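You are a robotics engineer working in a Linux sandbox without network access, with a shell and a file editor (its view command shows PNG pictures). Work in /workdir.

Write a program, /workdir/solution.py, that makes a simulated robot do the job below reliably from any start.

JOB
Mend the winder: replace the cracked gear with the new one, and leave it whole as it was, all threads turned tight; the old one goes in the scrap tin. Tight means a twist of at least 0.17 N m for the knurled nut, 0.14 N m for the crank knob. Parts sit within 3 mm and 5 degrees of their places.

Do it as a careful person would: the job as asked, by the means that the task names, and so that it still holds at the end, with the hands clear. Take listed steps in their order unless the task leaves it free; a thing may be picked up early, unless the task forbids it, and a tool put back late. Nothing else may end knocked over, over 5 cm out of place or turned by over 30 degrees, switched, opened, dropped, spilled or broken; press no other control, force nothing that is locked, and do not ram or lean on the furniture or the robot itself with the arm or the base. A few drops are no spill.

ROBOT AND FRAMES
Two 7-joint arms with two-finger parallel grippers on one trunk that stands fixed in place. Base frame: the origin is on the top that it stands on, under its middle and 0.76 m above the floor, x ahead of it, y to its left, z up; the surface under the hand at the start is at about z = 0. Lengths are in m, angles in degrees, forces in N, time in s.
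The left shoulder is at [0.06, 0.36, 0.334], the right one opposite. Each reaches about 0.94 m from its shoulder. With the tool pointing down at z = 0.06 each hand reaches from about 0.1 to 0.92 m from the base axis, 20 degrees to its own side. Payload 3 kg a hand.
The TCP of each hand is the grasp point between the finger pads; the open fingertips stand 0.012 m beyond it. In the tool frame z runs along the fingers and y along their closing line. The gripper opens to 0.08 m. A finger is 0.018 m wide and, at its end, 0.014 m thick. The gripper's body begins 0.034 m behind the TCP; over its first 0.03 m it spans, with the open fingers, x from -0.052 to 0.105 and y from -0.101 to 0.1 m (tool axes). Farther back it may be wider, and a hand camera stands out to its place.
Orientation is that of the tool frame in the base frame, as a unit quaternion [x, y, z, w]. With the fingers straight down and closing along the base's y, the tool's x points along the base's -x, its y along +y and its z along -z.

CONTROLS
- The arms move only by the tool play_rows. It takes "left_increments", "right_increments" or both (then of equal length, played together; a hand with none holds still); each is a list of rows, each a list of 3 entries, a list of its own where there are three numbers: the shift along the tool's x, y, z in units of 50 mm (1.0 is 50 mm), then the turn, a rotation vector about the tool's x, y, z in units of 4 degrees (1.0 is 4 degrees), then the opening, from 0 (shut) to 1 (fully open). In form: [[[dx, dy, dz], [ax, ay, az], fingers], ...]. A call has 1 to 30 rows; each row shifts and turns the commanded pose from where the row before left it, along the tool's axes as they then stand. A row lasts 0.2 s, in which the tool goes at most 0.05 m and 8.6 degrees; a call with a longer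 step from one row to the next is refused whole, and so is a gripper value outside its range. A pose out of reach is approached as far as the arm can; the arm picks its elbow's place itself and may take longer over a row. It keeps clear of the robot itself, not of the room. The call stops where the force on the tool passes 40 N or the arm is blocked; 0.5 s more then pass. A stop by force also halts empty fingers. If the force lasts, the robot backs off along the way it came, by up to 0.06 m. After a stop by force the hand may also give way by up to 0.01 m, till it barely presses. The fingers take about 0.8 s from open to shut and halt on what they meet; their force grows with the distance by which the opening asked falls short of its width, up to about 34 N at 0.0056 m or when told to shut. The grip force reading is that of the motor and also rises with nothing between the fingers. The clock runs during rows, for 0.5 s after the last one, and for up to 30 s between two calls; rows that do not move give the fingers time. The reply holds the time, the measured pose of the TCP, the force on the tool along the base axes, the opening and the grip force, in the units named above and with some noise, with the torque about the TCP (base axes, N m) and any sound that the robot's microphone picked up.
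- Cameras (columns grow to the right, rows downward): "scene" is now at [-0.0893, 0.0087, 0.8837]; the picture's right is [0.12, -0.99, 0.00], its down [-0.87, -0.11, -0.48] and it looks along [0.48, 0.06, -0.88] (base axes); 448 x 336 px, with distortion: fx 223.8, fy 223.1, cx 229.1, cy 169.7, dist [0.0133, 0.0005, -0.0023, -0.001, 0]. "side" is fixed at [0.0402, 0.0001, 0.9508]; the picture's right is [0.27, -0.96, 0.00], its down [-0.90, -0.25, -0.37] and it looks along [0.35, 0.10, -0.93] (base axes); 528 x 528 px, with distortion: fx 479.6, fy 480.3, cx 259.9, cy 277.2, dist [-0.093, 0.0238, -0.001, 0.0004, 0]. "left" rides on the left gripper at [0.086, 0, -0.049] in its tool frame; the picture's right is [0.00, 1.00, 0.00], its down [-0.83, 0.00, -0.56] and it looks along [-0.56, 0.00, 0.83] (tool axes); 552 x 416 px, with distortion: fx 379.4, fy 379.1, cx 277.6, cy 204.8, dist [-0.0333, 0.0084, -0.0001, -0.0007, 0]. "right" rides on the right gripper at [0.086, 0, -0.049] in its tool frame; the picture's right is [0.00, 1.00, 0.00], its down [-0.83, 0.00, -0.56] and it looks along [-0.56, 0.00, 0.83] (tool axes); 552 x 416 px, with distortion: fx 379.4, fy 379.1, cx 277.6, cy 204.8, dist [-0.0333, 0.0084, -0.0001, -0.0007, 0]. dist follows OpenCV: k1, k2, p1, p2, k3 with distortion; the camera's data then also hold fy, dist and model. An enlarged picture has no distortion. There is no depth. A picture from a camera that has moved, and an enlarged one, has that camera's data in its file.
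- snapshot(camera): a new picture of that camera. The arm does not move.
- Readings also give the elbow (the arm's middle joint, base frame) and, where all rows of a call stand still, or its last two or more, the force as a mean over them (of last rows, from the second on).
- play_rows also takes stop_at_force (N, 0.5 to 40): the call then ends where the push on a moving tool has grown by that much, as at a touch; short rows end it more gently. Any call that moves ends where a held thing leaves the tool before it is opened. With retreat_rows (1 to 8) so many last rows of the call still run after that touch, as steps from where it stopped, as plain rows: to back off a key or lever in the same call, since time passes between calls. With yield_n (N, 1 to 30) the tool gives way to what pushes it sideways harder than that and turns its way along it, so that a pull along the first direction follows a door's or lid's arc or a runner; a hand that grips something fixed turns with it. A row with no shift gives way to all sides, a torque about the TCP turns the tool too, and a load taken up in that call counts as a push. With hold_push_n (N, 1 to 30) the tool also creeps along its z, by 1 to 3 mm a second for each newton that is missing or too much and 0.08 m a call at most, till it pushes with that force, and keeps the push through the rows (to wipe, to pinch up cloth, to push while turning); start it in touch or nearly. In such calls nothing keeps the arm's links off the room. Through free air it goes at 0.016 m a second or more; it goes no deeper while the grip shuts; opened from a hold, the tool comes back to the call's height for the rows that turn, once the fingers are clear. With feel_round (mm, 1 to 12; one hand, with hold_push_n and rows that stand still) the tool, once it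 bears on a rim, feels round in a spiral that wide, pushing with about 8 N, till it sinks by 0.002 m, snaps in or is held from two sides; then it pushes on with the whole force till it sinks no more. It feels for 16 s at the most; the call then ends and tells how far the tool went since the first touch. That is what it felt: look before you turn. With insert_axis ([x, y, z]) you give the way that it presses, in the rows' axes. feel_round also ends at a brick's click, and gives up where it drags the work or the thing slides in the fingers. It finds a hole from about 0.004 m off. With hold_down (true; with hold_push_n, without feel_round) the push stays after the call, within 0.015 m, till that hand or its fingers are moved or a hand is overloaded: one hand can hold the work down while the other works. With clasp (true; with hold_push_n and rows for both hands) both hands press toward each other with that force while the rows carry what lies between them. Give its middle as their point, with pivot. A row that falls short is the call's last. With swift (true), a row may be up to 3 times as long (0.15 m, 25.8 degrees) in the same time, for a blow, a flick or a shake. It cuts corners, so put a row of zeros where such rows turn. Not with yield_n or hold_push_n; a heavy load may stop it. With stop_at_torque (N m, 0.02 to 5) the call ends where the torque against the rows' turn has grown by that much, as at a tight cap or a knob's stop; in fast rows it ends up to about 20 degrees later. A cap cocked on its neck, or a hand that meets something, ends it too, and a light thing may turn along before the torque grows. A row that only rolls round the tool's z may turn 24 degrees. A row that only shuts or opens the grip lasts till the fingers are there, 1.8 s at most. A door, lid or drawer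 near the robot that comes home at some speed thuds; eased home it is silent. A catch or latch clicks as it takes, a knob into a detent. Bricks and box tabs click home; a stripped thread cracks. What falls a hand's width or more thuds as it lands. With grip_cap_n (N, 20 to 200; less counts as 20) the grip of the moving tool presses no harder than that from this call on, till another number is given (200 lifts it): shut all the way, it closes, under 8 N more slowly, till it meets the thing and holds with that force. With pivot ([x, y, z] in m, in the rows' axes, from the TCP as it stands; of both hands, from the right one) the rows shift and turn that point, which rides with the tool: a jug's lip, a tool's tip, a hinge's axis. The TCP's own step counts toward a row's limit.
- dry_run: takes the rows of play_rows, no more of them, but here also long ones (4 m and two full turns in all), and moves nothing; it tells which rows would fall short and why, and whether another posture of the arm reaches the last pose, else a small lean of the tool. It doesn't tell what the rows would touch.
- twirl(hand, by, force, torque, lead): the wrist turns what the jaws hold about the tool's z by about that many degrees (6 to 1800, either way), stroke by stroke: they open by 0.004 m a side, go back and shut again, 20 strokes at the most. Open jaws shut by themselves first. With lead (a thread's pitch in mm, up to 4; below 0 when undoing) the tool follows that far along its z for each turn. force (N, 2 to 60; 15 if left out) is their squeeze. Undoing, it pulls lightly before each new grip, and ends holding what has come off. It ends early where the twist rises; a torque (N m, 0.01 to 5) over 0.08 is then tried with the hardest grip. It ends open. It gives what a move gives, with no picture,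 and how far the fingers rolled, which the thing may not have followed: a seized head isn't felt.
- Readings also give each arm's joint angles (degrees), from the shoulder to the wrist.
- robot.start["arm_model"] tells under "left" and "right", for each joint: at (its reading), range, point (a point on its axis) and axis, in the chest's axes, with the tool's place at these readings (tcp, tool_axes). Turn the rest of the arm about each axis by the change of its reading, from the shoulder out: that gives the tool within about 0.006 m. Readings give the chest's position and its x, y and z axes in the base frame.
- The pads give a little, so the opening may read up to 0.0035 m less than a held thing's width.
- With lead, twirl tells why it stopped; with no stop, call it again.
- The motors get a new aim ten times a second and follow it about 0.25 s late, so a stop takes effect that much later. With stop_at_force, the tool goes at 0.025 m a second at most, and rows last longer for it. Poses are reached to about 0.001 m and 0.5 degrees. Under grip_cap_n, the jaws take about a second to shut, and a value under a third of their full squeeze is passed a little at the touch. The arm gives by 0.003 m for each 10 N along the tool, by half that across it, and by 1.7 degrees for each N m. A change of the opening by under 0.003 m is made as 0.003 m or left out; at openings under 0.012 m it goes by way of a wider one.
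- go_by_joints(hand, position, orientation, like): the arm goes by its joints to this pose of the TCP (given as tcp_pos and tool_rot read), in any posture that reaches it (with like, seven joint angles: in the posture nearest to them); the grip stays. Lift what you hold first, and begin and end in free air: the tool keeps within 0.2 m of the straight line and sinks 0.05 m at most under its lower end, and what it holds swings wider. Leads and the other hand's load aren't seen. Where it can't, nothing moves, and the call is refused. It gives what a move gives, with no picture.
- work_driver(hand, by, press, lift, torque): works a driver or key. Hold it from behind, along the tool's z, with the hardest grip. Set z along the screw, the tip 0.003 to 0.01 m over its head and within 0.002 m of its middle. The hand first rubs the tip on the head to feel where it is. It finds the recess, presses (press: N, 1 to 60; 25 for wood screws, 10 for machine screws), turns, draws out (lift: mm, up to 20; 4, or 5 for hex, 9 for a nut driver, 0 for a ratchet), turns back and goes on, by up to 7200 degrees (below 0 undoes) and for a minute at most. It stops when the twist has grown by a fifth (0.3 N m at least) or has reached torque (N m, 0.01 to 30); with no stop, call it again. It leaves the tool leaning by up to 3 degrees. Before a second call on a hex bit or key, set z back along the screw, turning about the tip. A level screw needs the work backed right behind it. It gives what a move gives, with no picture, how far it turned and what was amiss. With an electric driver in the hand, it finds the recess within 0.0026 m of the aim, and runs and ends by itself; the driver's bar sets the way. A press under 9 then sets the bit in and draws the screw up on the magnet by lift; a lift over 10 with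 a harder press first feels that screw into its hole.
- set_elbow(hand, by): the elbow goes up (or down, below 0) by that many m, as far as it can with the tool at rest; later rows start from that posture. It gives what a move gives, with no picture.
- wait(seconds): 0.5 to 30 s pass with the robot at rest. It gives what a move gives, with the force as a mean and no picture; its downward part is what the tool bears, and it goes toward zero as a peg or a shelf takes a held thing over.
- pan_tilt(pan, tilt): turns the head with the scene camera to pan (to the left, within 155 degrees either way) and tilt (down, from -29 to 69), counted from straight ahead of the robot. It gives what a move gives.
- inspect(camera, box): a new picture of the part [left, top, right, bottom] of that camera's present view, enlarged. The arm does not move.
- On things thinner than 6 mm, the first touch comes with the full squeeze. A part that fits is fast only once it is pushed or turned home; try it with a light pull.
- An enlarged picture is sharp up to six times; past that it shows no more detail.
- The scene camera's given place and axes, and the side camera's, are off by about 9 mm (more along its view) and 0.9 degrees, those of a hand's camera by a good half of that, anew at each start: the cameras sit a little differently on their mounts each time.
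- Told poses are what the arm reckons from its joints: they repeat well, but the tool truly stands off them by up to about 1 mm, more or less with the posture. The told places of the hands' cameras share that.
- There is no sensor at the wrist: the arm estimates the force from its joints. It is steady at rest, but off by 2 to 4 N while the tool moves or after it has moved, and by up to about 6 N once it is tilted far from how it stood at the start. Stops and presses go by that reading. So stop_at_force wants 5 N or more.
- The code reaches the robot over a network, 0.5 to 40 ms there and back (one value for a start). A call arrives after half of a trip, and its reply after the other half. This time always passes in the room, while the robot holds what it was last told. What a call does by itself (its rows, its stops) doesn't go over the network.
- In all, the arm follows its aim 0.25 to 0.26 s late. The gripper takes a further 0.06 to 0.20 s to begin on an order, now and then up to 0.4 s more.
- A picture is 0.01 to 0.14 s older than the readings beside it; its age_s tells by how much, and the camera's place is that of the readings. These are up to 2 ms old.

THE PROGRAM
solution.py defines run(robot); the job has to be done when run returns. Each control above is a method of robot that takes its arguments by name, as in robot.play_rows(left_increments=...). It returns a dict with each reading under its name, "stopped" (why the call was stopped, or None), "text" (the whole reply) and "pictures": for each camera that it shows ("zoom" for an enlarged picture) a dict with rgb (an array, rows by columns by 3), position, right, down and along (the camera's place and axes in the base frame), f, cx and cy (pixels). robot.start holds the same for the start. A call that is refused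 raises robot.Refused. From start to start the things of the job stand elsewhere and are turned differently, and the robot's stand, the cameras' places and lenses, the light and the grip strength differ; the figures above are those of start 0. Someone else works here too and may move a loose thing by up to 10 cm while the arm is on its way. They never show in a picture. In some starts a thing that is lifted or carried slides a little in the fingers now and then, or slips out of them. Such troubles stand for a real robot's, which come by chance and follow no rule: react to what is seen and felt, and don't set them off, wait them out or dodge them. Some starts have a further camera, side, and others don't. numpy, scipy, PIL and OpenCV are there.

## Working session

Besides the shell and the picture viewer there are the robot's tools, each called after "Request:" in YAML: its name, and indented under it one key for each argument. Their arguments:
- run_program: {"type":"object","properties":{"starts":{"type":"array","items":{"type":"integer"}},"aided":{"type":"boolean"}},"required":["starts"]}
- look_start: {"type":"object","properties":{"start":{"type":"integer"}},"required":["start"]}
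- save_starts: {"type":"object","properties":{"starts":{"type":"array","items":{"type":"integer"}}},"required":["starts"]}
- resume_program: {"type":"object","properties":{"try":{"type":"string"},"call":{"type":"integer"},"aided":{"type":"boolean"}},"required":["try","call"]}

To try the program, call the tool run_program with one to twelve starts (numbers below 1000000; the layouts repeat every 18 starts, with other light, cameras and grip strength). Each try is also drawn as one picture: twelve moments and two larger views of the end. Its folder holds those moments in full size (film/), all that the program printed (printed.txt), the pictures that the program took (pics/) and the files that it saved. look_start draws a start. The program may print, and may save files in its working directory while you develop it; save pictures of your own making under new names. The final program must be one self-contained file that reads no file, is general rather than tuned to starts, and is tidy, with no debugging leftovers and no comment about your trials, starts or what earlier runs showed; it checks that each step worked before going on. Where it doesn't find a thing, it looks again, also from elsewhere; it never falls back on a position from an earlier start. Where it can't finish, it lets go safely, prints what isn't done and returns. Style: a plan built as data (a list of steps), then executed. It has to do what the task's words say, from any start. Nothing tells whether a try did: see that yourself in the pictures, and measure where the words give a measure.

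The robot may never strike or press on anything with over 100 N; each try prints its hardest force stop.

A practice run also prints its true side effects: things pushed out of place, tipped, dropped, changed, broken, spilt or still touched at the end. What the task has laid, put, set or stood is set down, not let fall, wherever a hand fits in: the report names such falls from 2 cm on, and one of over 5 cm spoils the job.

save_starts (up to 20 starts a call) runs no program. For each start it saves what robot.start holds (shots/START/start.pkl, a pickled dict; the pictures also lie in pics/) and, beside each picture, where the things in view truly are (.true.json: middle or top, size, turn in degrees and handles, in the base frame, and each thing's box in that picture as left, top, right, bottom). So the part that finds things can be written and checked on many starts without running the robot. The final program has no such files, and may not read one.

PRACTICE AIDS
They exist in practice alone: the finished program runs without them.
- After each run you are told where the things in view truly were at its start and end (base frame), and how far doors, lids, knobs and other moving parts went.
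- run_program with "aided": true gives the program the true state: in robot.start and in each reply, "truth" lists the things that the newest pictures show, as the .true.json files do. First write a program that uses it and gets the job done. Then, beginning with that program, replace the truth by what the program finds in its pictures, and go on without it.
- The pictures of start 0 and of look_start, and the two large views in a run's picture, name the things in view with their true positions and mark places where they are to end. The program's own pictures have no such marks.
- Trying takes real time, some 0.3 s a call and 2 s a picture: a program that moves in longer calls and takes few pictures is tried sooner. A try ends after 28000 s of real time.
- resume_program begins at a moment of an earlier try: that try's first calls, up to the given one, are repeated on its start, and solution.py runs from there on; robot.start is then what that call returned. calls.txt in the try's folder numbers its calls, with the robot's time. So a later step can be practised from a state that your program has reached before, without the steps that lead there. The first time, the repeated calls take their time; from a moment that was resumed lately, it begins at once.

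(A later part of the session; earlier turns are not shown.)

```bash
cd /workdir && cat src/30*.py src/40*.py src/50*.py
```

```text
# ---------------------------------------------------------------- pictures

class View:
    """A picture with the pose of its camera; mount corrects the told pose of a hand's camera.

    The jaws, and the others (a scene), hide what lies behind them.
    """

    def __init__(self, picture, tool=None, mount=np.zeros(6), jaws=()):
        self.rgb = np.asarray(picture["rgb"], np.float32)
        self.focal = np.array([picture["f"], picture.get("fy", picture["f"])])
        self.centre = np.array([picture["cx"], picture["cy"]])
        self.lens = np.array(picture.get("dist", np.zeros(5)))
        self.told = np.eye(4)
        self.told[:3, :3] = Rotation.from_matrix(
            np.array([picture["right"], picture["down"], picture["along"]]).T).as_matrix()
        self.told[:3, 3] = picture["position"]
        self.tool = self.told if tool is None else tool
        self.jaws, self.others = jaws, []
        self.pose = self.mounted(mount)

    def mounted(self, mount):
        on_tool = inverse(self.tool) @ self.told
        return nudged(self.tool, mount, place_of(on_tool)) @ on_tool

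    def pixels(self, points, camera=None):
        local = moved(inverse(self.pose if camera is None else camera), points)
        flat = local[..., :2] / np.maximum(local[..., 2:], 0.01)
        if self.lens.any():
            square = np.minimum((flat ** 2).sum(-1, keepdims=True), 4)
            k1, k2, p1, p2 = self.lens[:4]
            flat = flat * (1 + k1 * square + k2 * square ** 2 + 2 * flat @ [[p2], [p1]]) + square * [p2, p1]
        return flat * self.focal + self.centre

    def shows(self, pixels, border=3):
        return ((pixels >= border) & (pixels < np.array(self.rgb.shape[1::-1]) - border - 1)).all(-1)

    def sharpness(self, point):
        """Pixels to a metre at that point."""
        return self.focal[0] / max(moved(inverse(self.pose), point)[2], 0.02)

    def hidden(self, points, scene):
        ways = place_of(self.pose) - points
        ways /= np.linalg.norm(ways, axis=1, keepdims=True)
        steps = np.r_[0.7, 1.5:12:1.5, 12:190:2.5] * MM
        path = points[:, None] + ways[:, None] * steps[:, None]
        inside = within([*scene, *self.others, (self.jaws, self.tool)], path.reshape(-1, 3), -0.1 * MM)
        return inside.reshape(len(points), len(steps)).any(1)

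    def edges(self, shape, pose, most=700):
        """The edge points of a shape that this picture should show, and their directions."""
        eye = moved(inverse(pose), place_of(self.pose))
        points, ways = (np.vstack(each) for each in zip(*[e for solid in shape for e in solid.edges(eye)]))
        keep = np.flatnonzero(self.shows(self.pixels(moved(pose, points))))
        keep = keep[np.linspace(0, len(keep) - 1, min(len(keep), most)).astype(int)]
        keep = keep[~self.hidden(moved(pose, points[keep]), [(shape, pose)])]
        return points[keep], ways[keep]

    def normals(self, pose, points, ways):
        pixels = self.pixels(moved(pose, points))
        along = self.pixels(moved(pose, points + ways * 0.1 * MM)) - pixels
        along /= np.linalg.norm(along, axis=1, keepdims=True) + 1e-9
        return pixels, along[:, ::-1] * [1, -1]

    def colours(self, pixels):
        grid = np.asarray(pixels, np.float32)
        return cv2.remap(self.rgb, grid.reshape(len(grid), -1, 2), None, cv2.INTER_LINEAR,
                         borderMode=cv2.BORDER_REPLICATE).reshape(grid.shape[:-1] + (3,))

    def nearest_edges(self, pixels, normals, span):
        """For each point, how far along its normal the best edge lies (pixels), and its contrast."""
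        offsets = np.arange(-np.ceil(span) - 2, np.ceil(span) + 2.1, 0.5)
        line = pixels[:, None] + offsets[:, None] * normals[:, None]
        beside = normals[:, None, ::-1] * [1, -1]
        profile = np.mean([self.colours(line + k * beside) for k in (-2, -1, 0, 1, 2)], 0)
        profile = (profile[:, :-2] + 2 * profile[:, 1:-1] + profile[:, 2:]) / 4
        slope, offsets = np.linalg.norm(profile[:, 2:] - profile[:, :-2], axis=2), offsets[2:-2]
        before, here, after = slope[:, :-2], slope[:, 1:-1], slope[:, 2:]
        merit = np.sqrt(here) * ((here >= before) & (here > after)) * np.exp(-(offsets[1:-1] / span) ** 2)
        best = np.arange(len(pixels)), merit.argmax(1)
        bend = np.minimum(before[best] - 2 * here[best] + after[best], -1e-6)
        fine = np.clip((before[best] - after[best]) / (2 * bend), -0.5, 0.5)
        return offsets[1:-1][best[1]] + 0.5 * fine, here[best] * (merit[best] > 0)

    def edge_maps(self, spread):
        """How much of an edge there is near each pixel, for eight directions of its normal."""
        smooth = cv2.GaussianBlur(self.rgb, (0, 0), 1.0)
        across, down = (cv2.Sobel(smooth, cv2.CV_32F, *order, scale=1 / 8) for order in ((1, 0), (0, 1)))
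        slopes = [np.linalg.norm(across * x + down * y, axis=2)
                  for x, y in polar(1.0, np.arange(8) * 22.5).astype(np.float32)]
        maps = [np.maximum(slopes[k] - slopes[k - 4], 0) for k in range(8)]
        return np.stack([cv2.GaussianBlur(each / (each + 4), (0, 0), spread) for each in maps])


EDGE_CONTRAST = 2.5


def rank(view, maps, shape, pose, shifts, turns):
    """The best of some shifts and turns of a shape, by how well its edges lie on the picture's; with its merit."""
    best = pose, 0.0
    for turn in turns:
        trial = pose @ frame(yaw=turn)
        points, ways = view.edges(shape, trial, 400)
        if len(points) < 15:
            continue
        normals = view.normals(trial, points, ways)[1]
        layer = np.rint(np.degrees(np.arctan2(normals[:, 1], normals[:, 0])) / 22.5).astype(int) % 8
        pixels = view.pixels(moved(trial, points) + shifts[:, None])
        shown = view.shows(pixels, 0)
        column, row = np.moveaxis(np.rint(pixels).astype(int) * shown[..., None], -1, 0)
        merits = np.where(shown, maps[layer, row, column], 0).mean(1)
        if merits.max() > best[1]:
            best = frame(*shifts[merits.argmax()]) @ trial, merits.max()
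    return best


def capture(view, shape, pose, reach, turns=(0,), ways=np.eye(3)[:2]):
    """Lay a shape roughly on the picture's edges, by a shift within reach along some ways and one of some turns."""
    shifts = lattice(*[np.linspace(-reach, reach, 21)] * len(ways)) @ ways
    maps = view.edge_maps(max(0.06 * reach * view.sharpness(place_of(pose)), 1.0))
    return rank(view, maps, shape, pose, shifts, turns)[0]


def turns_within(shape, angle, step):
    """Turns up to angle either way, so close that no point of the shape skips more than step."""
    count = 0 if is_round(shape) else int(np.ceil(np.radians(angle) * radius_of(shape) / step))
    return np.arange(-count, count + 1) * angle / max(count, 1)


def pair_up(view, shape, pose, span):
    """Model edge points with the picture's edges within span (m) of them."""
    points, ways = view.edges(shape, pose)
    if len(points) < 15:
        return None
    pixels, normals = view.normals(pose, points, ways)
    scale = view.sharpness(moved(pose, points.mean(0)))
    offsets, contrast = view.nearest_edges(pixels, normals, max(span * scale, 1.5))
    tolerance = max(0.3 * span * scale, 0.5)
    weights = contrast ** 2 / (contrast ** 2 + (2 * EDGE_CONTRAST) ** 2)
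    support = np.mean((contrast > EDGE_CONTRAST) & (np.abs(offsets) < max(0.3 * MM * scale, 0.8)))
    return points, normals, (pixels * normals).sum(1) + offsets, weights, tolerance, support


def misfit(view, pairs, pose, camera=None):
    points, normals, goals, weights, tolerance, _ = pairs
    errors = ((view.pixels(moved(pose, points), camera) * normals).sum(1) - goals) / tolerance
    return np.sign(errors) * np.sqrt(weights * np.log1p(errors ** 2) / 2)


def refine(views, shape, pose, freedom, spans=(1.5, 1.0, 0.6, 0.4)):
    """Fit a shape's pose to the edges in some views; freedom is how far it may give in its six ways.

    Returns the pose, and the share of the shape's edges that the pictures bear out.
    """
    change = np.zeros(6)
    for span in spans:
        paired = [(view, pair_up(view, shape, nudged(pose, change * freedom), span * MM)) for view in views]
        paired = [(view, pairs) for view, pairs in paired if pairs]
        if not paired:
            return pose, 0.0

        def errors(trial):
            return np.concatenate([trial] + [misfit(*each, nudged(pose, trial * freedom)) for each in paired])

        change = least_squares(errors, change, x_scale="jac", max_nfev=15).x
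    pose = nudged(pose, change * freedom)
    paired = [pairs for pairs in (pair_up(view, shape, pose, 0.4 * MM) for view in views) if pairs]
    return pose, np.mean([pairs[-1] for pairs in paired] or [0.0])


def freedom_of(shape, level=0.02, upright=0.0003, lean=0.05):
    return np.array([level, level, upright, lean, lean, 0.01 if is_round(shape) else 20])


def scan(view, thing, area, known):
    """The likeliest poses of a thing within an area (a pose and half sizes), away from the known scene."""
    middle, half = area
    step = np.clip(radius_of(thing.shape) / 9, 0.0015, 0.007)
    taken = np.zeros(view.rgb.shape[:2], np.uint8)
    for band in bands(known):
        cv2.fillConvexPoly(taken, cv2.convexHull(np.rint(view.pixels(band)).astype(np.int32)), 1)
    maps = view.edge_maps(max(0.6 * step * view.sharpness(place_of(middle)), 1.0)) * (1 - cv2.dilate(taken, disc(3)))
    steps = np.linspace(-10, 10, 21) * step
    tiles = moved(middle, lattice(*[np.arange(-size + 10 * step, size + 10 * step, 20 * step) for size in half], [0]))
    turns = turns_within(thing.shape, thing.period / 2, step)
    found = [rank(view, maps, thing.shape, frame(*tile), lattice(steps, steps, [0]), turns)
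             for tile in tiles if view.shows(view.pixels(tile), -60)]
    turns = turns_within(thing.shape, turns[-1] / len(turns) * 2, 1.5 * MM)
    fits = [refine([view], thing.shape, capture(view, thing.shape, pose, 2 * step, turns), freedom_of(thing.shape))
            for pose, _ in sorted(found, key=lambda each: -each[1])[:5]]
    return sorted(fits, key=lambda each: -each[1])


MOUNT_FREEDOM = np.array([0.005, 0.005, 0.005, 0.6, 0.6, 0.6])
WINDER_FREEDOM = np.array([0.02, 0.02, 0.002, 0.1, 0.1, 5])


def calibrate(views, shape, pose, reach):
    """The correction of the camera's mount, with the pose of one shape that all views show."""
    guesses = [refine([view], shape, capture(view, shape, pose, reach, (-1.5, 0, 1.5)),
                      np.array([0.02, 0.02, 0.01, 0.5, 0.5, 5]))[0] for view in views]
    freedom, change = np.r_[WINDER_FREEDOM, MOUNT_FREEDOM], np.zeros(12)
    for span, give in ((0.8, 12), (1.2, 1), (0.8, 1), (0.5, 1), (0.4, 1)):
        paired = [(view, pair_up(view, shape, guess, span * MM)) for view, guess in zip(views, guesses)]
        paired = [(view, pairs) for view, pairs in paired if pairs]

        def errors(trial):
            shift, mount = np.split(trial * freedom, 2)
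            return np.concatenate([trial] + [
                misfit(view, (*pairs[:4], pairs[4] * give, 0), nudged(pose, shift), view.mounted(mount))
                for view, pairs in paired])

        change = least_squares(errors, change, x_scale="jac", max_nfev=25).x
        shift, mount = np.split(change * freedom, 2)
        guesses = [nudged(pose, shift)] * len(views)
        for view in views:
            view.pose = view.mounted(mount)
    return mount, guesses[0], np.median([pairs[-1] for _, pairs in paired] or [0.0])


def find_mat(view):
    """The blue mat's pose and half sizes, and the pose of the largest thing on it; None if they don't show."""
    cell, corner = 0.002, np.array([0.0, -0.7])
    grid = lattice(np.arange(450), np.arange(700)).reshape(450, 700, 2) * cell + corner
    pixels = view.pixels(np.dstack([grid, np.full(grid.shape[:2], 0.01)]))
    red, _, blue = np.moveaxis(cv2.GaussianBlur(view.colours(pixels), (0, 0), 1.5) + 1, -1, 0)
    blueness = blue / red * view.shows(pixels)

    def largest(mask):
        cleaned = cv2.morphologyEx(mask.astype(np.uint8), cv2.MORPH_OPEN, disc(5))
        count, labels, stats, _ = cv2.connectedComponentsWithStats(cleaned)
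        return labels == (1 + stats[1:, cv2.CC_STAT_AREA].argmax() if count > 1 else -1)

    def oblong(mask):
        corners = cv2.boxPoints(cv2.minAreaRect(np.argwhere(mask).astype(np.float32))) * cell + corner
        short, long = sorted(np.diff(corners[:3], axis=0), key=np.linalg.norm)
        yaw = wrapped(np.degrees(np.arctan2(short[1], short[0])), 180)
        return frame(*corners.mean(0), 0.0, yaw), np.linalg.norm([short, long], axis=1) / 2

    def filled(mask):
        outlines = cv2.findContours(mask.astype(np.uint8), cv2.RETR_EXTERNAL, cv2.CHAIN_APPROX_SIMPLE)[0]
        return cv2.fillPoly(np.zeros(mask.shape, np.uint8), outlines, 1) > 0

    def merit(mask):
        area = filled(mask).sum() * cell ** 2
        return area * (area / np.prod(2 * oblong(mask)[1])) ** 6 if mask.any() else 0.0

    mat = max((largest(blueness > level) for level in np.arange(1.15, 2.0, 0.07)), key=merit)
    if merit(mat) < 0.05:
        return None
    island = largest(filled(mat) & ~mat)
    return (*oblong(mat), oblong(island)[0]) if island.sum() * cell ** 2 > 0.02 else None


# ---------------------------------------------------------------- the arm

PINCH = 0.007                                 # parts are pinched this far beyond the TCP
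BRISK, GENTLE, CREEP = 0.024, 0.005, 0.002    # m a row
SWING, SPIN = 7.5, 23.0                       # degrees a row
YAWS = -40, 255                               # what the wrist allows
LIGHT_GRIP, FIRM_GRIP, FULL_GRIP = 20, 35, 200


def tool_at(stance):
    """The tool's pose at a stance: the pinch point, the yaw, and the tilt about the closing line."""
    return nudged(frame(*stance[:4]), np.r_[0, 0, 0, 0, 180 + stance[4], 0]) @ frame(z=-PINCH)


def wrist_yaw(yaw):
    return np.mean(YAWS) + wrapped(yaw - np.mean(YAWS))


def stance_of(tool):
    yaw = wrist_yaw(np.degrees(np.arctan2(-tool[0, 1], tool[1, 1])))
    along = moved(frame(yaw=-yaw), tool[:3, 2])
    return np.r_[moved(tool, (0, 0, PINCH)), yaw, np.degrees(np.arctan2(-along[0], -along[2]))]


def raised(stance, height):
    return stance + [0, 0, height, 0, 0]


def at_height(stance, height):
    return np.r_[stance[:2], height, stance[3:]]


def at_yaw(stance, yaw):
    return np.r_[stance[:3], yaw, stance[4]]


def between(start, end, pace, turn):
    """Stances from start, which is left out, to end, no more than pace and turn apart."""
    change = end - start
    count = np.ceil(max(np.linalg.norm(change[:3]) / pace, np.linalg.norm(change[3:]) / turn, 1))
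    return np.linspace(start, end, int(count) + 1)[1:]


class Arm:
    """One arm. Moves are queued as rows, from the pose that it is aimed at, and then played."""

    def __init__(self, robot, hand):
        self.robot, self.hand, self.reply = robot, hand, robot.start
        self.rows, self.opening = [], 0.08
        self.aim = self.stance = None
        self.rebase()

    def rebase(self):
        self.aim = self.tool
        self.stance = stance_of(self.aim)

    def reading(self, name):
        return np.array(self.reply[f"{self.hand}_{name}"])

    @property
    def tool(self):
        pose = frame(*self.reading("tcp_pos"))
        pose[:3, :3] = Rotation.from_quat(self.reading("tool_rot")).as_matrix()
        return pose

    @property
    def height(self):
        return stance_of(self.tool)[2]

    def row(self, shift, turn):
        return [(shift / 0.05).tolist(), (turn / 4).tolist(), float(self.opening / 0.08)]

    def move(self, stance, pace=BRISK, turn=SWING):
        for aim in map(tool_at, between(self.stance, stance, pace, turn)):
            shift, swing = change_between(self.aim, aim)
            shift = np.round(shift, 4)        # the arm takes its steps in tenths of a millimetre
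            self.rows.append(self.row(shift, swing))
            self.aim = nudged(self.aim, np.r_[shift, swing])
        self.stance = stance
        return self

    def rest(self, count=1):
        self.rows += [self.row(np.zeros(3), np.zeros(3))] * count
        return self

    def grip(self, opening):
        self.opening = min(opening, 0.08)
        return self.rest()

    def play(self, free=True, **options):
        """Play the queued rows and tell whether a touch ended them. In free air, errors mend the aim."""
        rows, self.rows = self.rows, []
        if any(np.linalg.norm(turn) * 4 > 8.5 for _, turn, _ in rows):
            options["swift"] = True
        for first in range(0, len(rows), 30):
            self.reply = self.robot.play_rows(**{f"{self.hand}_increments": rows[first:first + 30]}, **options)
            shift, turn = change_between(self.aim, self.tool)
            if self.reply["stopped"]:
                break
        if self.reply["stopped"] or np.linalg.norm(shift) > 0.006 or np.linalg.norm(turn) > 2:
            self.rebase()
            if self.reply["stopped"] and "stop_at_force" in options:
                return True
            raise Trouble(self.reply["stopped"] or "the arm fell short")
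        if free:
            self.aim = nudged(self.aim, 0.35 * np.r_[shift, turn])
        return False

    def go_like(self, stance, joints):
        """Go to a stance in the posture nearest to some joint angles."""
        goal = tool_at(stance)
        self.reply = self.robot.go_by_joints(hand=self.hand, position=place_of(goal).tolist(), like=joints,
                                             orientation=Rotation.from_matrix(goal[:3, :3]).as_quat().tolist())
        self.rebase()
        if self.reply["stopped"] or np.linalg.norm(self.stance[:3] - stance[:3]) > 0.02:
            raise Trouble(self.reply["stopped"] or "the arm fell short")

    def reaches(self, *stances):
        legs = zip([self.stance, *stances], stances)
        path = [self.aim] + [tool_at(each) for start, end in legs for each in between(start, end, 1.0, 60)]
        rows = [self.row(*change_between(start, end)) for start, end in zip(path, path[1:])]
        return "every row is in reach" in self.robot.dry_run(**{f"{self.hand}_increments": rows})["text"]


# ---------------------------------------------------------------- what is known of the bench

MAT_THICKNESS = 0.008


class Bench:
    """The things of the job with their poses as last seen, and the mat that they stand on."""

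    def __init__(self):
        self.things = things_of_the_job()
        self.base = self.things["base"]
        self.mat = self.mat_half = None

    @property
    def floor(self):
        return self.base.pose[2, 3]

    def mounted(self):
        return [thing for thing in self.things.values() if thing.mounted]

    def scene(self, *without):
        return [(thing.shape, thing.pose) for thing in self.things.values()
                if thing.pose is not None and thing not in without]

    def relief(self, margin, floor=0.0, without=()):
        """The relief of all known things, and of what stands behind the mat."""
        backdrop = BACKDROP, self.mat @ frame(x=self.mat_half[0])
        return Relief([*self.scene(*without), backdrop], self.floor + floor, margin)

    def assembly(self, origin, things=None):
        """The winder as one shape, in the frame of origin."""
        return [Placed(thing.shape, inverse(origin) @ thing.pose) for thing in things or self.mounted()]

    def set_winder(self, pose):
        for thing in self.mounted():
            thing.pose = pose @ frame(0, *np.array(thing.seat) * MM)

    def shift_winder(self, change):
        for thing in self.mounted():
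            thing.pose = change @ thing.pose

    def seat_of(self, part):
        bearer = self.things[part.bearer]
        return bearer.pose @ frame(0, *(np.array(part.seat) - bearer.seat) * MM, part.turn)

    def on_mat(self, points, border=0.0):
        return (np.abs(moved(inverse(self.mat), points)[..., :2]) < self.mat_half - border).all()
```

```bash
cd /workdir && cat src/60*.py
```

```text
# ---------------------------------------------------------------- seeing and handling

HOVER = 0.06        # the hand looks at a part from this far above its grasp
SLACK = 0.012       # and comes at it this much wider than the part
GLIMPSED = 0.45     # the share of a shape's edges that has to show for a second look to be worth it
BORNE_OUT = 0.62    # and for the thing to count as seen
DRIFT_FREEDOM = np.array([0.02, 0.02, 0.0001, 0.02, 0.02, 0.5])
EASY_POSTURE = [65, 35, 0, 100, 0, 50, 50]


class Hand:
    """The right hand with its camera, and the part that it holds."""

    def __init__(self, robot, bench):
        self.robot, self.bench, self.arm = robot, bench, Arm(robot, "right")
        self.camera = View(robot.start["pictures"]["right"], self.arm.tool)
        self.mount = np.zeros(6)
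        self.held = self.in_hand = self.as_seen = None

    # seeing

    def photograph(self, points=None, margin=0.0):
        """A picture of all that the camera sees, or enlarged on some points and a margin round them."""
        tool, size = self.arm.tool, np.array(self.camera.rgb.shape[1::-1])
        middle, half = size / 2, size / 2
        if points is not None:
            camera = tool @ inverse(self.camera.tool) @ self.camera.mounted(self.mount)
            corners = (points[::5, None] + lattice([-margin, margin], [-margin, margin], [0])).reshape(-1, 3)
            pixels = np.clip(self.camera.pixels(corners, camera), 0, size)
            half = size * np.clip((np.ptp(pixels, axis=0) / size).max(), 1 / 6, 1) / 2
            middle = np.clip((pixels.min(0) + pixels.max(0)) / 2, half, size - half)
        box = [int(each) for each in np.r_[middle - half, middle + half]]
        picture = self.robot.inspect(camera="right", box=box)["pictures"]["zoom"]
        return View(picture, tool, self.mount, fingers(self.arm.reading("opening") + MM))

    def register(self, view, origin, reach, *without):
        """Measure where the winder stands by now; tells whether it was seen."""
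        bench = self.bench
        firm = [thing for thing in bench.mounted() if thing not in without]
        view.others, whole = bench.scene(*firm), bench.assembly(origin, firm)
        pose, support = refine([view], whole, capture(view, whole, origin, reach), DRIFT_FREEDOM)
        if support >= GLIMPSED:
            bench.shift_winder(pose @ inverse(origin))
        return support >= GLIMPSED

    def examine(self, thing, reach=0.006):
        """Measure a thing's pose afresh, and the winder's if it sits on that; tells whether it is there."""
        bench = self.bench
        view = self.photograph(moved(thing.pose, cloud(thing.shape)), max(0.012, 0.03 - radius_of(thing.shape)))
        if thing.mounted:
            if not self.register(view, thing.pose, reach, thing if thing.thread else None):
                return False
            if thing is bench.base:
                return True
            reach = 0.002
        view.others = bench.scene(thing)
        if thing.mounted and thing.thread:
            pose = capture(view, thing.shape, bench.seat_of(thing) @ frame(z=0.005), 0.006, ways=[UP])
            pose, support = refine([view], thing.shape, pose, freedom_of(thing.shape, 0.00003, 0.01))
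        else:
            turns = turns_within(thing.shape, min(thing.period / 2, 0.3 / radius_of(thing.shape)), 1.5 * MM)
            pose = capture(view, thing.shape, thing.pose, reach, turns)
            pose, support = refine([view], thing.shape, pose, freedom_of(thing.shape, lean=thing.wobble))
        if support >= BORNE_OUT:
            thing.pose = pose if thing.wobble > 1 else frame(*place_of(pose), yaw_of(pose))
        return support >= BORNE_OUT

    def look_closely(self, thing):
        """Examine a loose thing from the first place above it that the arm reaches."""
        top = moved(thing.pose, cloud(thing.shape))[:, 2].max()
        for yaw, tilt in ((0, 0), (90, 0), (50, 15), (90, 20), (130, 15), (180, 0), (0, 20)):
            stance = np.r_[thing.pose[:2, 3], top + HOVER, yaw, tilt]
            if self.route(stance):
                self.travel(stance)
                return self.examine(thing, 0.012)
        return False

    def search(self, thing):
        """Look all over the mat and round it for a loose thing."""
        bench = self.bench
        last = -bench.mat_half[1] if thing.pose is None else moved(inverse(bench.mat), place_of(thing.pose))[1]
        area = bench.mat @ frame(x=-0.05), bench.mat_half + [0.05, 0.1]
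        thing.pose = None
        for yaw, ahead in ((90, 0.05), (0, 0.0), (180, 0.0)):
            for along in sorted(np.linspace(-0.7, 0.7, 4) * bench.mat_half[1], key=lambda each: abs(each - last)):
                stance = np.r_[moved(bench.mat, (0.02, along - ahead, 0.23)), yaw + yaw_of(bench.mat), 20]
                if not self.route(stance):
                    continue
                self.travel(stance, 0.08)
                for pose, support in scan(self.photograph(), thing, area, bench.scene())[:2]:
                    thing.pose = pose
                    if support > GLIMPSED and self.look_closely(thing):
                        return
                    thing.pose = None
        raise Trouble(f"the {thing.name} is nowhere to be seen")

    # moving

    def body(self, opening):
        """Points on the hand and on what it holds, in the tool's frame."""
        points = cloud(HAND + fingers(opening))
        return np.vstack([points, moved(self.in_hand, cloud(self.held.shape))]) if self.held else points

    def route(self, goal, *then, opening=0.05):
        """The corners of a low, clear way to a stance, or to as near above it as is safe.

        None if the arm cannot follow it, and go on from there to the further stances.
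        """
        bench, start, width = self.bench, self.arm.stance, self.held and self.held.hold.width * MM
        relief, body = bench.relief(0.012, 0.03, [self.held]), self.body(width or 0.08)

        def lifted(corners):
            way = []
            for leg in zip(corners, corners[1:]):
                path = [leg[0], *between(*leg, 0.01, 6)]
                height = max(relief.depth(moved(tool_at(at_height(each, 0)), body)) for each in path)
                way += [at_height(corner, max(corner[2], height)) for corner in leg]
            return way

        depth = bench.relief(0.004, 0.022, [self.held]).depth(moved(tool_at(goal), self.body(width or opening)))
        end = raised(goal, max(depth + 0.008, 0))
        low, outward = min(start[2], goal[2]), [0.1, 0, 0, 0, 0]
        turned, shifted = np.r_[start[:2], low, goal[3:]], np.r_[goal[:2], low, start[3:]]
        out, back = at_height(start, low) + outward, at_height(goal, low) + outward
        for choices in ([[], [turned], [shifted]], [[out], [back], [(out + back) / 2], [out, back]]):
            ways = [lifted([start, *corners, goal]) for corners in choices]
            for way in sorted(ways, key=lambda way: max(corner[2] for corner in way) + 0.002 * len(way)):
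                if self.arm.reaches(*way, end, *then):
                    return [*way, end]
        return None

    def travel(self, goal, opening=None):
        opening = opening or self.arm.opening
        corners = self.route(goal, opening=opening)
        if corners is None:
            raise Trouble("the arm finds no way")
        self.arm.move(corners[0])
        self.arm.opening = opening
        for corner in corners[1:]:
            if not np.allclose(corner, self.arm.stance):
                self.arm.move(corner)
        self.arm.rest().play()

    def untwist(self):
        """Work close to the trunk can wind the shoulder round; unwind it, high over the winder."""
        if abs(self.arm.reading("joint angles")[2]) > 70:
            self.travel(np.r_[self.bench.base.pose[:2, 3] + [0.02, -0.15], 0.36, 60, 0])
            self.arm.go_like(self.arm.stance, EASY_POSTURE)

    def descend(self, stance, slow, force, beyond=0.0):
        """Go straight down to a stance or beyond, creeping from slow above it; tells how far above a touch came."""
        arm = self.arm
        arm.move(at_height(stance, arm.stance[2]))
        arm.move(at_height(stance, min(arm.stance[2], stance[2] + slow)), GENTLE).move(raised(stance, -beyond), CREEP)
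        arm.play(stop_at_force=force)
        return arm.height - stance[2]

    # taking

    def stance_round(self, part):
        """The stance in which to take a part: the best one that is clear of other things and in reach."""
        hold, point = part.hold, moved(part.pose, (0, 0, part.hold.height * MM))
        if part.mounted:
            return np.r_[point, hold.yaw + yaw_of(part.pose if hold.keyed else self.bench.base.pose), hold.tilt]
        first = hold.yaw + yaw_of(part.pose) if hold.keyed else part.spot[2] + yaw_of(self.bench.base.pose)
        turns = (0, 180) if hold.keyed else (0, -30, 30, -60, 60, -90, 90, -120, 120, -150, 150, 180)
        relief, body = self.bench.relief(0.003, without=[part]), self.body(hold.width * MM + SLACK)
        for tilt in (hold.tilt, hold.tilt + 12, hold.tilt + 20):
            for yaw in wrist_yaw(first + np.array(turns)):
                stance = np.r_[point, yaw, tilt]
                if (YAWS[0] <= yaw <= YAWS[1] and relief.depth(moved(tool_at(stance), body)) < 0
                        and self.route(raised(stance, HOVER), stance)):
                    return stance
        raise Trouble(f"the hand cannot get at the {part.name}")

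    def approach(self, part):
        """Look at a part and bring the open fingers round it."""
        for _ in range(3):
            if part.pose is None:
                self.search(part)
            stance = self.stance_round(part)
            self.travel(raised(stance, HOVER), part.hold.width * MM + SLACK)
            if self.examine(part):
                nearer = self.stance_round(part)
                if np.abs(nearer - stance)[3:].max() < 5:
                    break
            elif part.mounted:
                raise Trouble(f"the {part.name} is not to be seen on the winder")
            else:
                self.search(part)
        else:
            raise Trouble(f"the {part.name} does not stay where it was seen")
        if self.descend(nearer, 0.004, 8) > 0.0015:
            raise Trouble(f"the fingers met something on their way to the {part.name}")
        return nearer

    def pinches(self, part):
        return abs(self.arm.reading("opening") - part.hold.width * MM) < 0.002

    def view_of_held(self, part, guess):
        return self.photograph(moved(self.arm.tool @ guess, cloud(part.shape)), 0.008)

    def gauge(self, view, part, guess):
        """The pose of a part between the fingers, in the tool's frame, and its support."""
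        pose = capture(view, part.shape, view.tool @ guess, 0.006, ways=view.tool[:3, [0, 2]].T)
        pose, support = refine([view], part.shape, pose, freedom_of(part.shape, upright=0.003, lean=3))
        return inverse(view.tool) @ pose, support

    def take_hold(self, part):
        """Note how a part sits in the shut fingers."""
        if not self.pinches(part):
            raise Trouble(f"the fingers did not shut on the {part.name}")
        in_hand = inverse(self.arm.tool) @ part.pose
        in_hand[1, 3] = 0
        self.as_seen = self.gauge(self.view_of_held(part, in_hand), part, in_hand)[0]
        self.held, self.in_hand = part, in_hand @ frame(yaw=yaw_of(inverse(in_hand) @ self.as_seen))

    def has_slid(self):
        """Look whether the held part has slid in the fingers, and note how it sits by now."""
        part = self.held
        if not self.pinches(part):
            raise Trouble(f"the {part.name} has slipped")
        view = self.view_of_held(part, self.as_seen)
        seen, support = self.gauge(view, part, self.as_seen)
        shift, turn = map(np.linalg.norm, change_between(self.as_seen, seen))
        unmoved = refine([view], part.shape, view.tool @ self.as_seen, np.r_[[0.01 * MM] * 3, [0.01] * 3], (0.4,))[1]
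        if unmoved > support - 0.05 or (shift < 0.0008 and turn < 1):
            return False
        self.in_hand, self.as_seen = self.in_hand @ inverse(self.as_seen) @ seen, seen
        return True

    def lift(self, part):
        """Draw the held part straight up, clear of what it sat on."""
        clear = raised(self.arm.stance, part.entry * MM + 0.003 if part.mounted else 0.01)
        if self.arm.move(clear, GENTLE).play(stop_at_force=15):
            raise Trouble(f"the {part.name} did not come up freely")
        part.mounted = False

    def pick(self, part):
        self.approach(part)
        self.arm.grip(0).play(free=False, grip_cap_n=FULL_GRIP)
        self.take_hold(part)

    # putting down

    def stance_for(self, goal):
        return stance_of(goal @ inverse(self.in_hand))

    def facing(self, goal, yaw, period):
        """The goal, turned by whole periods so that the hand's yaw comes nearest to the one given."""
        return goal @ frame(yaw=period * round(wrapped(yaw - self.stance_for(goal)[3]) / period))

    def lower(self, goal, slow):
        """Let the held part down on a goal until it bears; tells how far above that is."""
        gap = self.descend(self.stance_for(goal), slow, 6, 0.004)
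        if not self.pinches(self.held):
            raise Trouble(f"the {self.held.name} has slipped")
        return gap

    def rub(self, reach):
        """Press the held part lightly on what it has met, and circle and rock it so that it finds its way in."""
        arm = self.arm
        middle, rock = raised(arm.stance, -0.0012), min(np.degrees(reach / radius_of(self.held.shape)) + 0.4, 4)
        for share in np.linspace(0, 1, 28):
            offset = polar(reach * min(0.4 + share, 1), 900 * share)
            arm.move(middle + np.r_[offset, 0, rock * np.sin(np.radians(1440 * share)), 0])
        arm.move(middle).play(free=False)

    def fit_on(self, goal, play):
        """Work the held part down on its bearer, to within play of a goal; returns the pose that it went to."""
        part = self.held
        turns = [side * angle for angle in np.arange(6, part.doubt + 1, 6) for side in (1, -1)]
        for turn, reach in [(0, 0.001), (0, 0.0016), *((turn, 0.0012) for turn in turns), (0, 0.0022)]:
            trial = goal @ frame(yaw=turn)
            gap = self.lower(trial, part.entry * MM + 0.002)
            if gap > play:
                self.rub(reach)
                gap = self.lower(trial, part.entry * MM + 0.002)
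            if gap <= play:
                return trial @ frame(z=max(gap, 0))
            self.arm.move(raised(self.arm.stance, 0.002)).play()
        raise Trouble(f"the {part.name} does not go down on the {part.bearer}")

    def let_go(self, pose):
        part, self.held = self.held, None
        part.pose = pose
        self.arm.grip(part.hold.width * MM + SLACK).move(raised(self.arm.stance, HOVER)).rest().play()

    def free_spot(self, part):
        """The pose on the mat, nearest to the part's spot, that has room for it and for the hand."""
        bench, (across, along, yaw) = self.bench, part.spot
        relief, body = bench.relief(0.004, -0.002, [part]), self.body(part.hold.width * MM + SLACK)
        shifts = lattice(np.arange(-30, 31), np.arange(-60, 61)) * 0.008
        for shift in shifts[np.argsort(np.linalg.norm(shifts, axis=1), kind="stable")]:
            goal = bench.base.pose @ frame(*shift + np.array([across, along]) * MM)
            if not bench.on_mat(moved(goal, (0, 0, 0)), 0.025):
                continue
            goal = self.facing(goal, yaw + yaw_of(bench.base.pose), 1)
            stance = self.stance_for(goal)
            again = np.r_[stance[:4], part.hold.tilt]
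            if (relief.depth(moved(tool_at(stance), body)) < 0
                    and self.route(stance, stance, again, raised(again, HOVER))):
                return goal
        raise Trouble(f"there is no room for the {part.name}")

    def set_down(self, goal):
        """Carry the held part to a pose on the mat or in the tin, and leave it there."""
        part = self.held
        self.travel(self.stance_for(goal))
        self.has_slid()
        if self.lower(goal, 0.008) > 0.004 and self.lower(goal, 0.008) > 0.004:
            raise Trouble(f"something lies where the {part.name} should go")
        part.mounted = False
        self.let_go(goal)
        if not self.examine(part):
            self.search(part)

    def park(self):
        self.set_down(self.free_spot(self.held))
```

```bash
cd /workdir && cat src/70*.py; cat dev/vis.py; cat dev/lg.sh; nproc; free -g; df -h /workdir | tail -1
```

```text
# ---------------------------------------------------------------- the steps

PITCH, THREAD_LENGTH = 0.001, 0.006
LEFT_HAND_AWAY, LEFT_POSTURE = np.array([0.4, 0.62, 0.443, 0, 0]), [25, -40, -47, 124, -28, 86, -12]
# The calibration's stances, in the winder's frame: far ones first, then near the right nut.
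FAR_LOOKS = [(0, -0.10, 0.25, 0, 0), (0, -0.12, 0.25, 90, 0), (0, -0.10, 0.25, 180, 0)]
NEAR_LOOKS = [(0, -0.132, 0.12, 200, 0), (0, -0.132, 0.12, 140, 0), (0, -0.165, 0.13, 90, 22), (0, -0.132, 0.12, 70, 0),
              (0, -0.132, 0.12, 0, 0), (-0.035, -0.132, 0.12, 0, -18)]


def clear_left_hand(hand):
    arm = Arm(hand.robot, "left")
    arm.move(at_height(arm.stance, LEFT_HAND_AWAY[2])).play()
    arm.go_like(LEFT_HAND_AWAY, LEFT_POSTURE)


def scene_views(robot):
    yield View(robot.start["pictures"]["scene"])
    for pan in (0, 20, -20):
        robot.pan_tilt(pan=pan, tilt=60)
        yield View(robot.snapshot(camera="scene")["pictures"]["scene"])


def find_winder(hand):
    """Find the mat, and the winder on it, roughly with the head's camera."""
    bench, steps = hand.bench, np.linspace(-0.035, 0.035, 25)
    for view in scene_views(hand.robot):
        found = find_mat(view)
        if found:
            mat, bench.mat_half, island = found
            bench.set_winder(frame(z=MAT_THICKNESS) @ island)
            pose, merit = rank(view, view.edge_maps(1.0), bench.assembly(bench.base.pose), bench.base.pose,
                               lattice(steps, steps, [0]), lattice([0, 180], [-4, -2, 0, 2, 4]).sum(1))
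            if merit > 0.3:
                bench.set_winder(pose)
                bench.mat = frame(z=MAT_THICKNESS) @ mat
                return
    raise Trouble("the winder is nowhere to be seen")


def calibrate_camera(hand):
    """Calibrate the hand camera's mount, and place the winder exactly, from views all round it."""
    bench = hand.bench
    marks = [bench.things[name] for name in ("plate", "right nut", "left nut")]
    views = []
    for looks, margin, reach in ((FAR_LOOKS, 0.3, 0.02), (NEAR_LOOKS, 0.02, 0.006)):
        for *point, yaw, tilt in looks:
            stance = np.r_[moved(bench.base.pose, point), yaw + yaw_of(bench.base.pose), tilt]
            if not hand.route(stance):
                continue
            hand.travel(stance)
            views.append(hand.photograph(moved(marks[1].pose, cloud(NUT)), margin))
            if len(views) == 1:
                place_winder(bench, capture(views[0], bench.assembly(bench.base.pose), bench.base.pose, 0.045,
                                            np.arange(-5, 5.1)))
        for view in views:
            view.others = bench.scene(*marks)
        hand.mount, pose, support = calibrate(views, bench.assembly(bench.base.pose, marks), bench.base.pose, reach)
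        place_winder(bench, pose)
    if len(views) < 6 or support < GLIMPSED:
        raise Trouble("the camera could not be calibrated")


def place_winder(bench, pose):
    """Take a better pose of the winder, and with it of the mat that was seen round it."""
    bench.mat = frame(*place_of(pose) - place_of(bench.base.pose)) @ bench.mat
    bench.set_winder(frame(*place_of(pose), yaw_of(pose)))


def find(hand, thing):
    hand.search(thing)


def room_to_turn(hand, part, stance):
    """The yaws between which the hand can turn a threaded part."""
    low, high = np.clip(np.array(part.thread.room) + yaw_of(hand.bench.base.pose), *YAWS)
    while high - low > 50:
        if not hand.arm.reaches(at_yaw(stance, low - 10)):
            low += 15
        elif not hand.arm.reaches(at_yaw(stance, high + 10)):
            high -= 15
        else:
            return low, high
    raise Trouble(f"the wrist has no room to turn the {part.name}")


def unscrew(hand, part):
    """Turn a part up its thread, stroke by stroke, until it follows a light pull; it ends in the fingers."""
    arm, stance = hand.arm, hand.approach(part)
    seat = hand.bench.seat_of(part)[2, 3] + part.hold.height * MM
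    low, high = room_to_turn(hand, part, stance)
    while stance[2] < seat + part.entry * MM:
        arm.move(at_yaw(stance, low), turn=SPIN).grip(0)
        stance = raised(stance, PITCH * (high - low) / 360)
        arm.move(at_yaw(stance, high), turn=SPIN).play(free=False, grip_cap_n=FULL_GRIP)
        if not hand.pinches(part):
            raise Trouble(f"the fingers have lost the {part.name}")
        if stance[2] > seat + 5 * PITCH:
            before = arm.height
            arm.move(raised(arm.stance, 0.0035)).rest().play(free=False)
            if arm.height - before > 0.0026:
                part.pose = frame(*stance_of(arm.tool)[:3] - UP * part.hold.height * MM)
                hand.take_hold(part)
                return
            arm.move(at_yaw(stance, high))
        arm.grip(part.hold.width * MM + 0.01)
    raise Trouble(f"the {part.name} does not come off its thread")


def remove(hand, part):
    """Take a part off the winder; it ends in the fingers."""
    if part.thread:
        unscrew(hand, part)
    else:
        hand.pick(part)
        part.turn = yaw_of(inverse(hand.bench.things[part.bearer].pose) @ part.pose)
    hand.lift(part)
    if part.thread:
        hand.arm.move(at_yaw(hand.arm.stance, part.hold.yaw + yaw_of(hand.bench.base.pose)), turn=SPIN).play()


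def take_off(hand, part):
    if part.mounted:
        remove(hand, part)
        hand.park()
    elif part.pose is None:
        hand.search(part)


def lies_in(thing, tin):
    return (thing.pose is not None and tin.pose is not None
            and np.abs((inverse(tin.pose) @ thing.pose)[:2, 3]).max() < 0.025)


def scrap(hand, gear, tin):
    if not lies_in(gear, tin):
        if not (tin.pose is not None and hand.look_closely(tin)):
            hand.search(tin)
        if gear.mounted:
            remove(hand, gear)
            hand.bench.things["new gear"].turn = gear.turn
        else:
            hand.pick(gear)
        hand.set_down(hand.facing(tin.pose @ frame(z=0.004), 90, 1))
    if not lies_in(gear, tin):
        raise Trouble("the cracked gear is not in the tin")


def is_seated(bench, part):
    shift, turn = change_between(bench.seat_of(part), part.pose)
    return part.mounted and np.linalg.norm(shift) < 0.0018 and (abs(turn[2]) < 4 or not part.hold.keyed)


def put_on(hand, part):
    """Set a part on its bearer; a threaded one is turned until its thread takes."""
    bench, arm = hand.bench, hand.arm
    if part.mounted:
        return
    bearer, yaw = bench.things[part.bearer], part.hold.yaw + yaw_of(bench.base.pose)
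    hand.travel(np.r_[moved(bench.seat_of(part), (0, 0, part.hold.height * MM + HOVER)), yaw, part.hold.tilt], 0.08)
    if not hand.examine(bearer):
        raise Trouble(f"the {bearer.name} is not to be seen")
    hand.pick(part)
    hand.lift(part)
    if abs(arm.stance[4] - part.hold.tilt) > 3:
        hand.park()
        hand.pick(part)
    goal = hand.facing(bench.seat_of(part), yaw, part.period)
    hand.travel(hand.stance_for(goal))
    if hand.has_slid() and (part.thread or abs(hand.stance_for(goal)[4] - part.hold.tilt) > 8):
        raise Trouble(f"the {part.name} has slid in the fingers")
    if part.thread:
        low, high = room_to_turn(hand, part, arm.stance)
        hand.descend(raised(hand.stance_for(goal), part.entry * MM + 0.004), 0, 8)
        goal = hand.facing(goal, high, 1)
        arm.move(at_height(hand.stance_for(goal), arm.stance[2]), turn=SPIN).play()
        goal = hand.fit_on(goal, THREAD_LENGTH + 0.0013)
        arm.move(raised(at_yaw(arm.stance, low), -0.001 - PITCH * (high - low) / 360), turn=SPIN).play(free=False)
        arm.grip(part.hold.width * MM + 0.01).move(at_yaw(arm.stance, yaw), turn=SPIN)
    else:
        goal = hand.fit_on(goal, 0.0015)
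    part.mounted = True
    hand.let_go(goal)
    if not (hand.examine(part) and (part.thread or is_seated(bench, part))):
        raise Trouble(f"the {part.name} is not seen in its place")


def felt_twist(hand, part, start, end, squeeze):
    """One stroke from start to end; returns the twist that the part resists with, as it goes when let go."""
    arm = hand.arm
    arm.move(start, turn=SPIN).grip(0).move(end, turn=SPIN).rest(3).play(free=False, grip_cap_n=squeeze)
    held = arm.reading("moment")[2]
    arm.grip(part.hold.width * MM + 0.01).rest(3).play(free=False)
    return held - arm.reading("moment")[2]


def screw_home(hand, part):
    """Run a part down its thread with a light grip, then tighten it in short strokes, measuring the twist."""
    arm, stance = hand.arm, hand.approach(part)
    seat = hand.bench.seat_of(part)[2, 3] + part.hold.height * MM
    low, high = room_to_turn(hand, part, stance)

    def run_down(stance, press):
        lower = at_height(stance, max(stance[2] - PITCH * (high - low) / 360, seat))
        arm.move(at_yaw(stance, high), turn=SPIN).grip(0).move(raised(at_yaw(lower, low), -press), turn=SPIN)
        arm.grip(part.hold.width * MM + 0.01).play(free=False, grip_cap_n=LIGHT_GRIP)
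        return lower

    while stance[2] > seat:
        stance = run_down(stance, 0.0007 if stance[2] > seat + 0.002 else 0)
    stance = at_height(stance, seat)
    for count in range(20):
        start = low + 10 + count * 7 % 40
        twist = felt_twist(hand, part, at_yaw(stance, start), at_yaw(stance, start - 6),
                           FIRM_GRIP if count < 8 else FULL_GRIP)
        if twist > part.thread.twist + 0.06:
            break
        if twist < 0.08:
            run_down(stance, 0)
    else:
        raise Trouble(f"the {part.name} does not come tight")
    back = at_yaw(stance, part.hold.yaw + yaw_of(hand.bench.base.pose))
    arm.move(back, turn=SPIN).play()
    arm.move(raised(back, HOVER)).rest().play()
    if not (hand.examine(part) and is_seated(hand.bench, part)):
        raise Trouble(f"the {part.name} is tight, but not down on its seat")
    print(f"the {part.name} holds a twist of {twist:.2f} N m")


def withdraw(hand):
    hand.travel(at_height(hand.arm.stance, 0.26), 0.08)


PLAN = [
    (find_winder,),
    (clear_left_hand,),
    (calibrate_camera,),
    (find, "tin"),
    (find, "new gear"),
    (take_off, "cone"),
    (take_off, "knob"),
    (take_off, "crank"),
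    (take_off, "right nut"),
    (take_off, "left nut"),
    (take_off, "plate"),
    (scrap, "cracked gear", "tin"),
    (put_on, "new gear"),
    (put_on, "plate"),
    (put_on, "left nut"),
    (screw_home, "left nut"),
    (put_on, "right nut"),
    (screw_home, "right nut"),
    (put_on, "crank"),
    (put_on, "knob"),
    (screw_home, "knob"),
    (put_on, "cone"),
    (withdraw,),
]
ATTEMPTS = 5


def describe(step):
    return " ".join([step[0].__name__.replace("_", " "), *step[1:2]])


def recover(hand):
    """After a trouble: leave the hand empty and clear of the work."""
    arm, part = hand.arm, hand.held
    arm.rows = []
    if part and hand.pinches(part):
        hand.lift(part)
        hand.park()
        return
    hand.held = None
    arm.grip(arm.reading("opening") + 0.008).move(raised(arm.stance, HOVER), GENTLE).play(stop_at_force=15)
    if part:
        part.mounted, part.pose = False, arm.tool @ hand.in_hand
        hand.search(part)


def attempt(hand, step):
    """Carry out a step, recovering from its troubles; tells whether it got done."""
    for count in range(ATTEMPTS):
        try:
            if count:
                recover(hand)
            hand.untwist()
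            step[0](hand, *[hand.bench.things[name] for name in step[1:]])
            return True
        except (Trouble, hand.robot.Refused) as trouble:
            print(f"{describe(step)}: {trouble}")
    return False


def run(robot):
    hand = Hand(robot, Bench())
    for number, step in enumerate(PLAN):
        if not attempt(hand, step):
            print("not done:", ", ".join(map(describe, PLAN[number:])))
            return
    print("the winder is mended")
import sys,glob,pickle,time,os
exec(''.join(open(f).read() for f in sorted(glob.glob('/workdir/src/[123]*.py'))))
def load(f,mount=np.zeros(6)):
    f=f.replace('.png',''); p=pickle.load(open(f+'.pkl','rb')); p['rgb']=cv2.imread(f+'.png')[:,:,::-1]
    T=np.eye(4); T[:3,:3]=Rotation.from_quat(p['rot']).as_matrix(); T[:3,3]=p['tcp']
    v=View(p,T,mount); v.name=f; v.truth=p.get('truth'); v.opening=p['opening']; return v
def draw(v,items,k=2,gamma=0.7):
    im=cv2.resize((255*(v.rgb[:,:,::-1]/255)**gamma).astype(np.uint8),None,fx=k,fy=k,interpolation=cv2.INTER_CUBIC)
    for j,(shape,pose) in enumerate(items):
        pts,ways=v.edges(shape,pose,3000)
        for p in v.pixels(moved(pose,pts)):
            q=(p+0.5)*k-0.5; cv2.circle(im,(int(round(q[0]*8)),int(round(q[1]*8))),11,[(0,255,0),(0,255,255),(255,0,255),(255,255,0)][j%4],-1,cv2.LINE_AA,3)
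    cv2.putText(im,getattr(v,'name','')[-28:],(3,16),0,0.6,(0,255,255),1)
    return im
def sheet(ims,out,cols=2,w=None):
    if w: ims=[cv2.resize(i,(w,int(w*416/552)),interpolation=cv2.INTER_AREA) for i in ims]
    h,w=min(i.shape[0] for i in ims),min(i.shape[1] for i in ims); ims=[i[:h,:w] for i in ims]
    while len(ims)%cols: ims.append(np.zeros_like(ims[0]))
    cv2.imwrite(out,np.vstack([np.hstack(ims[r:r+cols]) for r in range(0,len(ims),cols)]))
def show(T): return 'xyz %s yaw %.2f lean %.2f'%(np.round(T[:3,3]*1000,2),yaw_of(T),lean_of(T))
np.set_printoptions(suppress=True,linewidth=160)
#!/bin/bash
# lg.sh run from-pattern [to-pattern] : compact log
sed -n "/$2/,/${3:-NEVERMATCH}/p" /workdir/runs/$1/log.txt | grep -v " dry: " | grep -v "TXT \['stopped in row [0-9]* (right hand): the force on the tool changed" | sed -E "s/^\[ *[0-9]+ +([0-9]+) (c[0-9]+)\] */\1 \2 /; s/\{'stop_at_force': ([0-9]+)\}/sf\1/; s/\{'grip_cap_n': ([0-9]+)\}/cap\1/; s/ +/ /g; s/\[ /[/g; s/ \]/]/g; s/ [0-9.]+s$//; s/ l0\.0//g" | cut -c1-${W:-200}
2
               total        used        free      shared  buff/cache   available
Mem:               3           0           3           0           0           3
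Swap:              0           0           0
/dev/vda        252G  4.4G   77G   6% /
```

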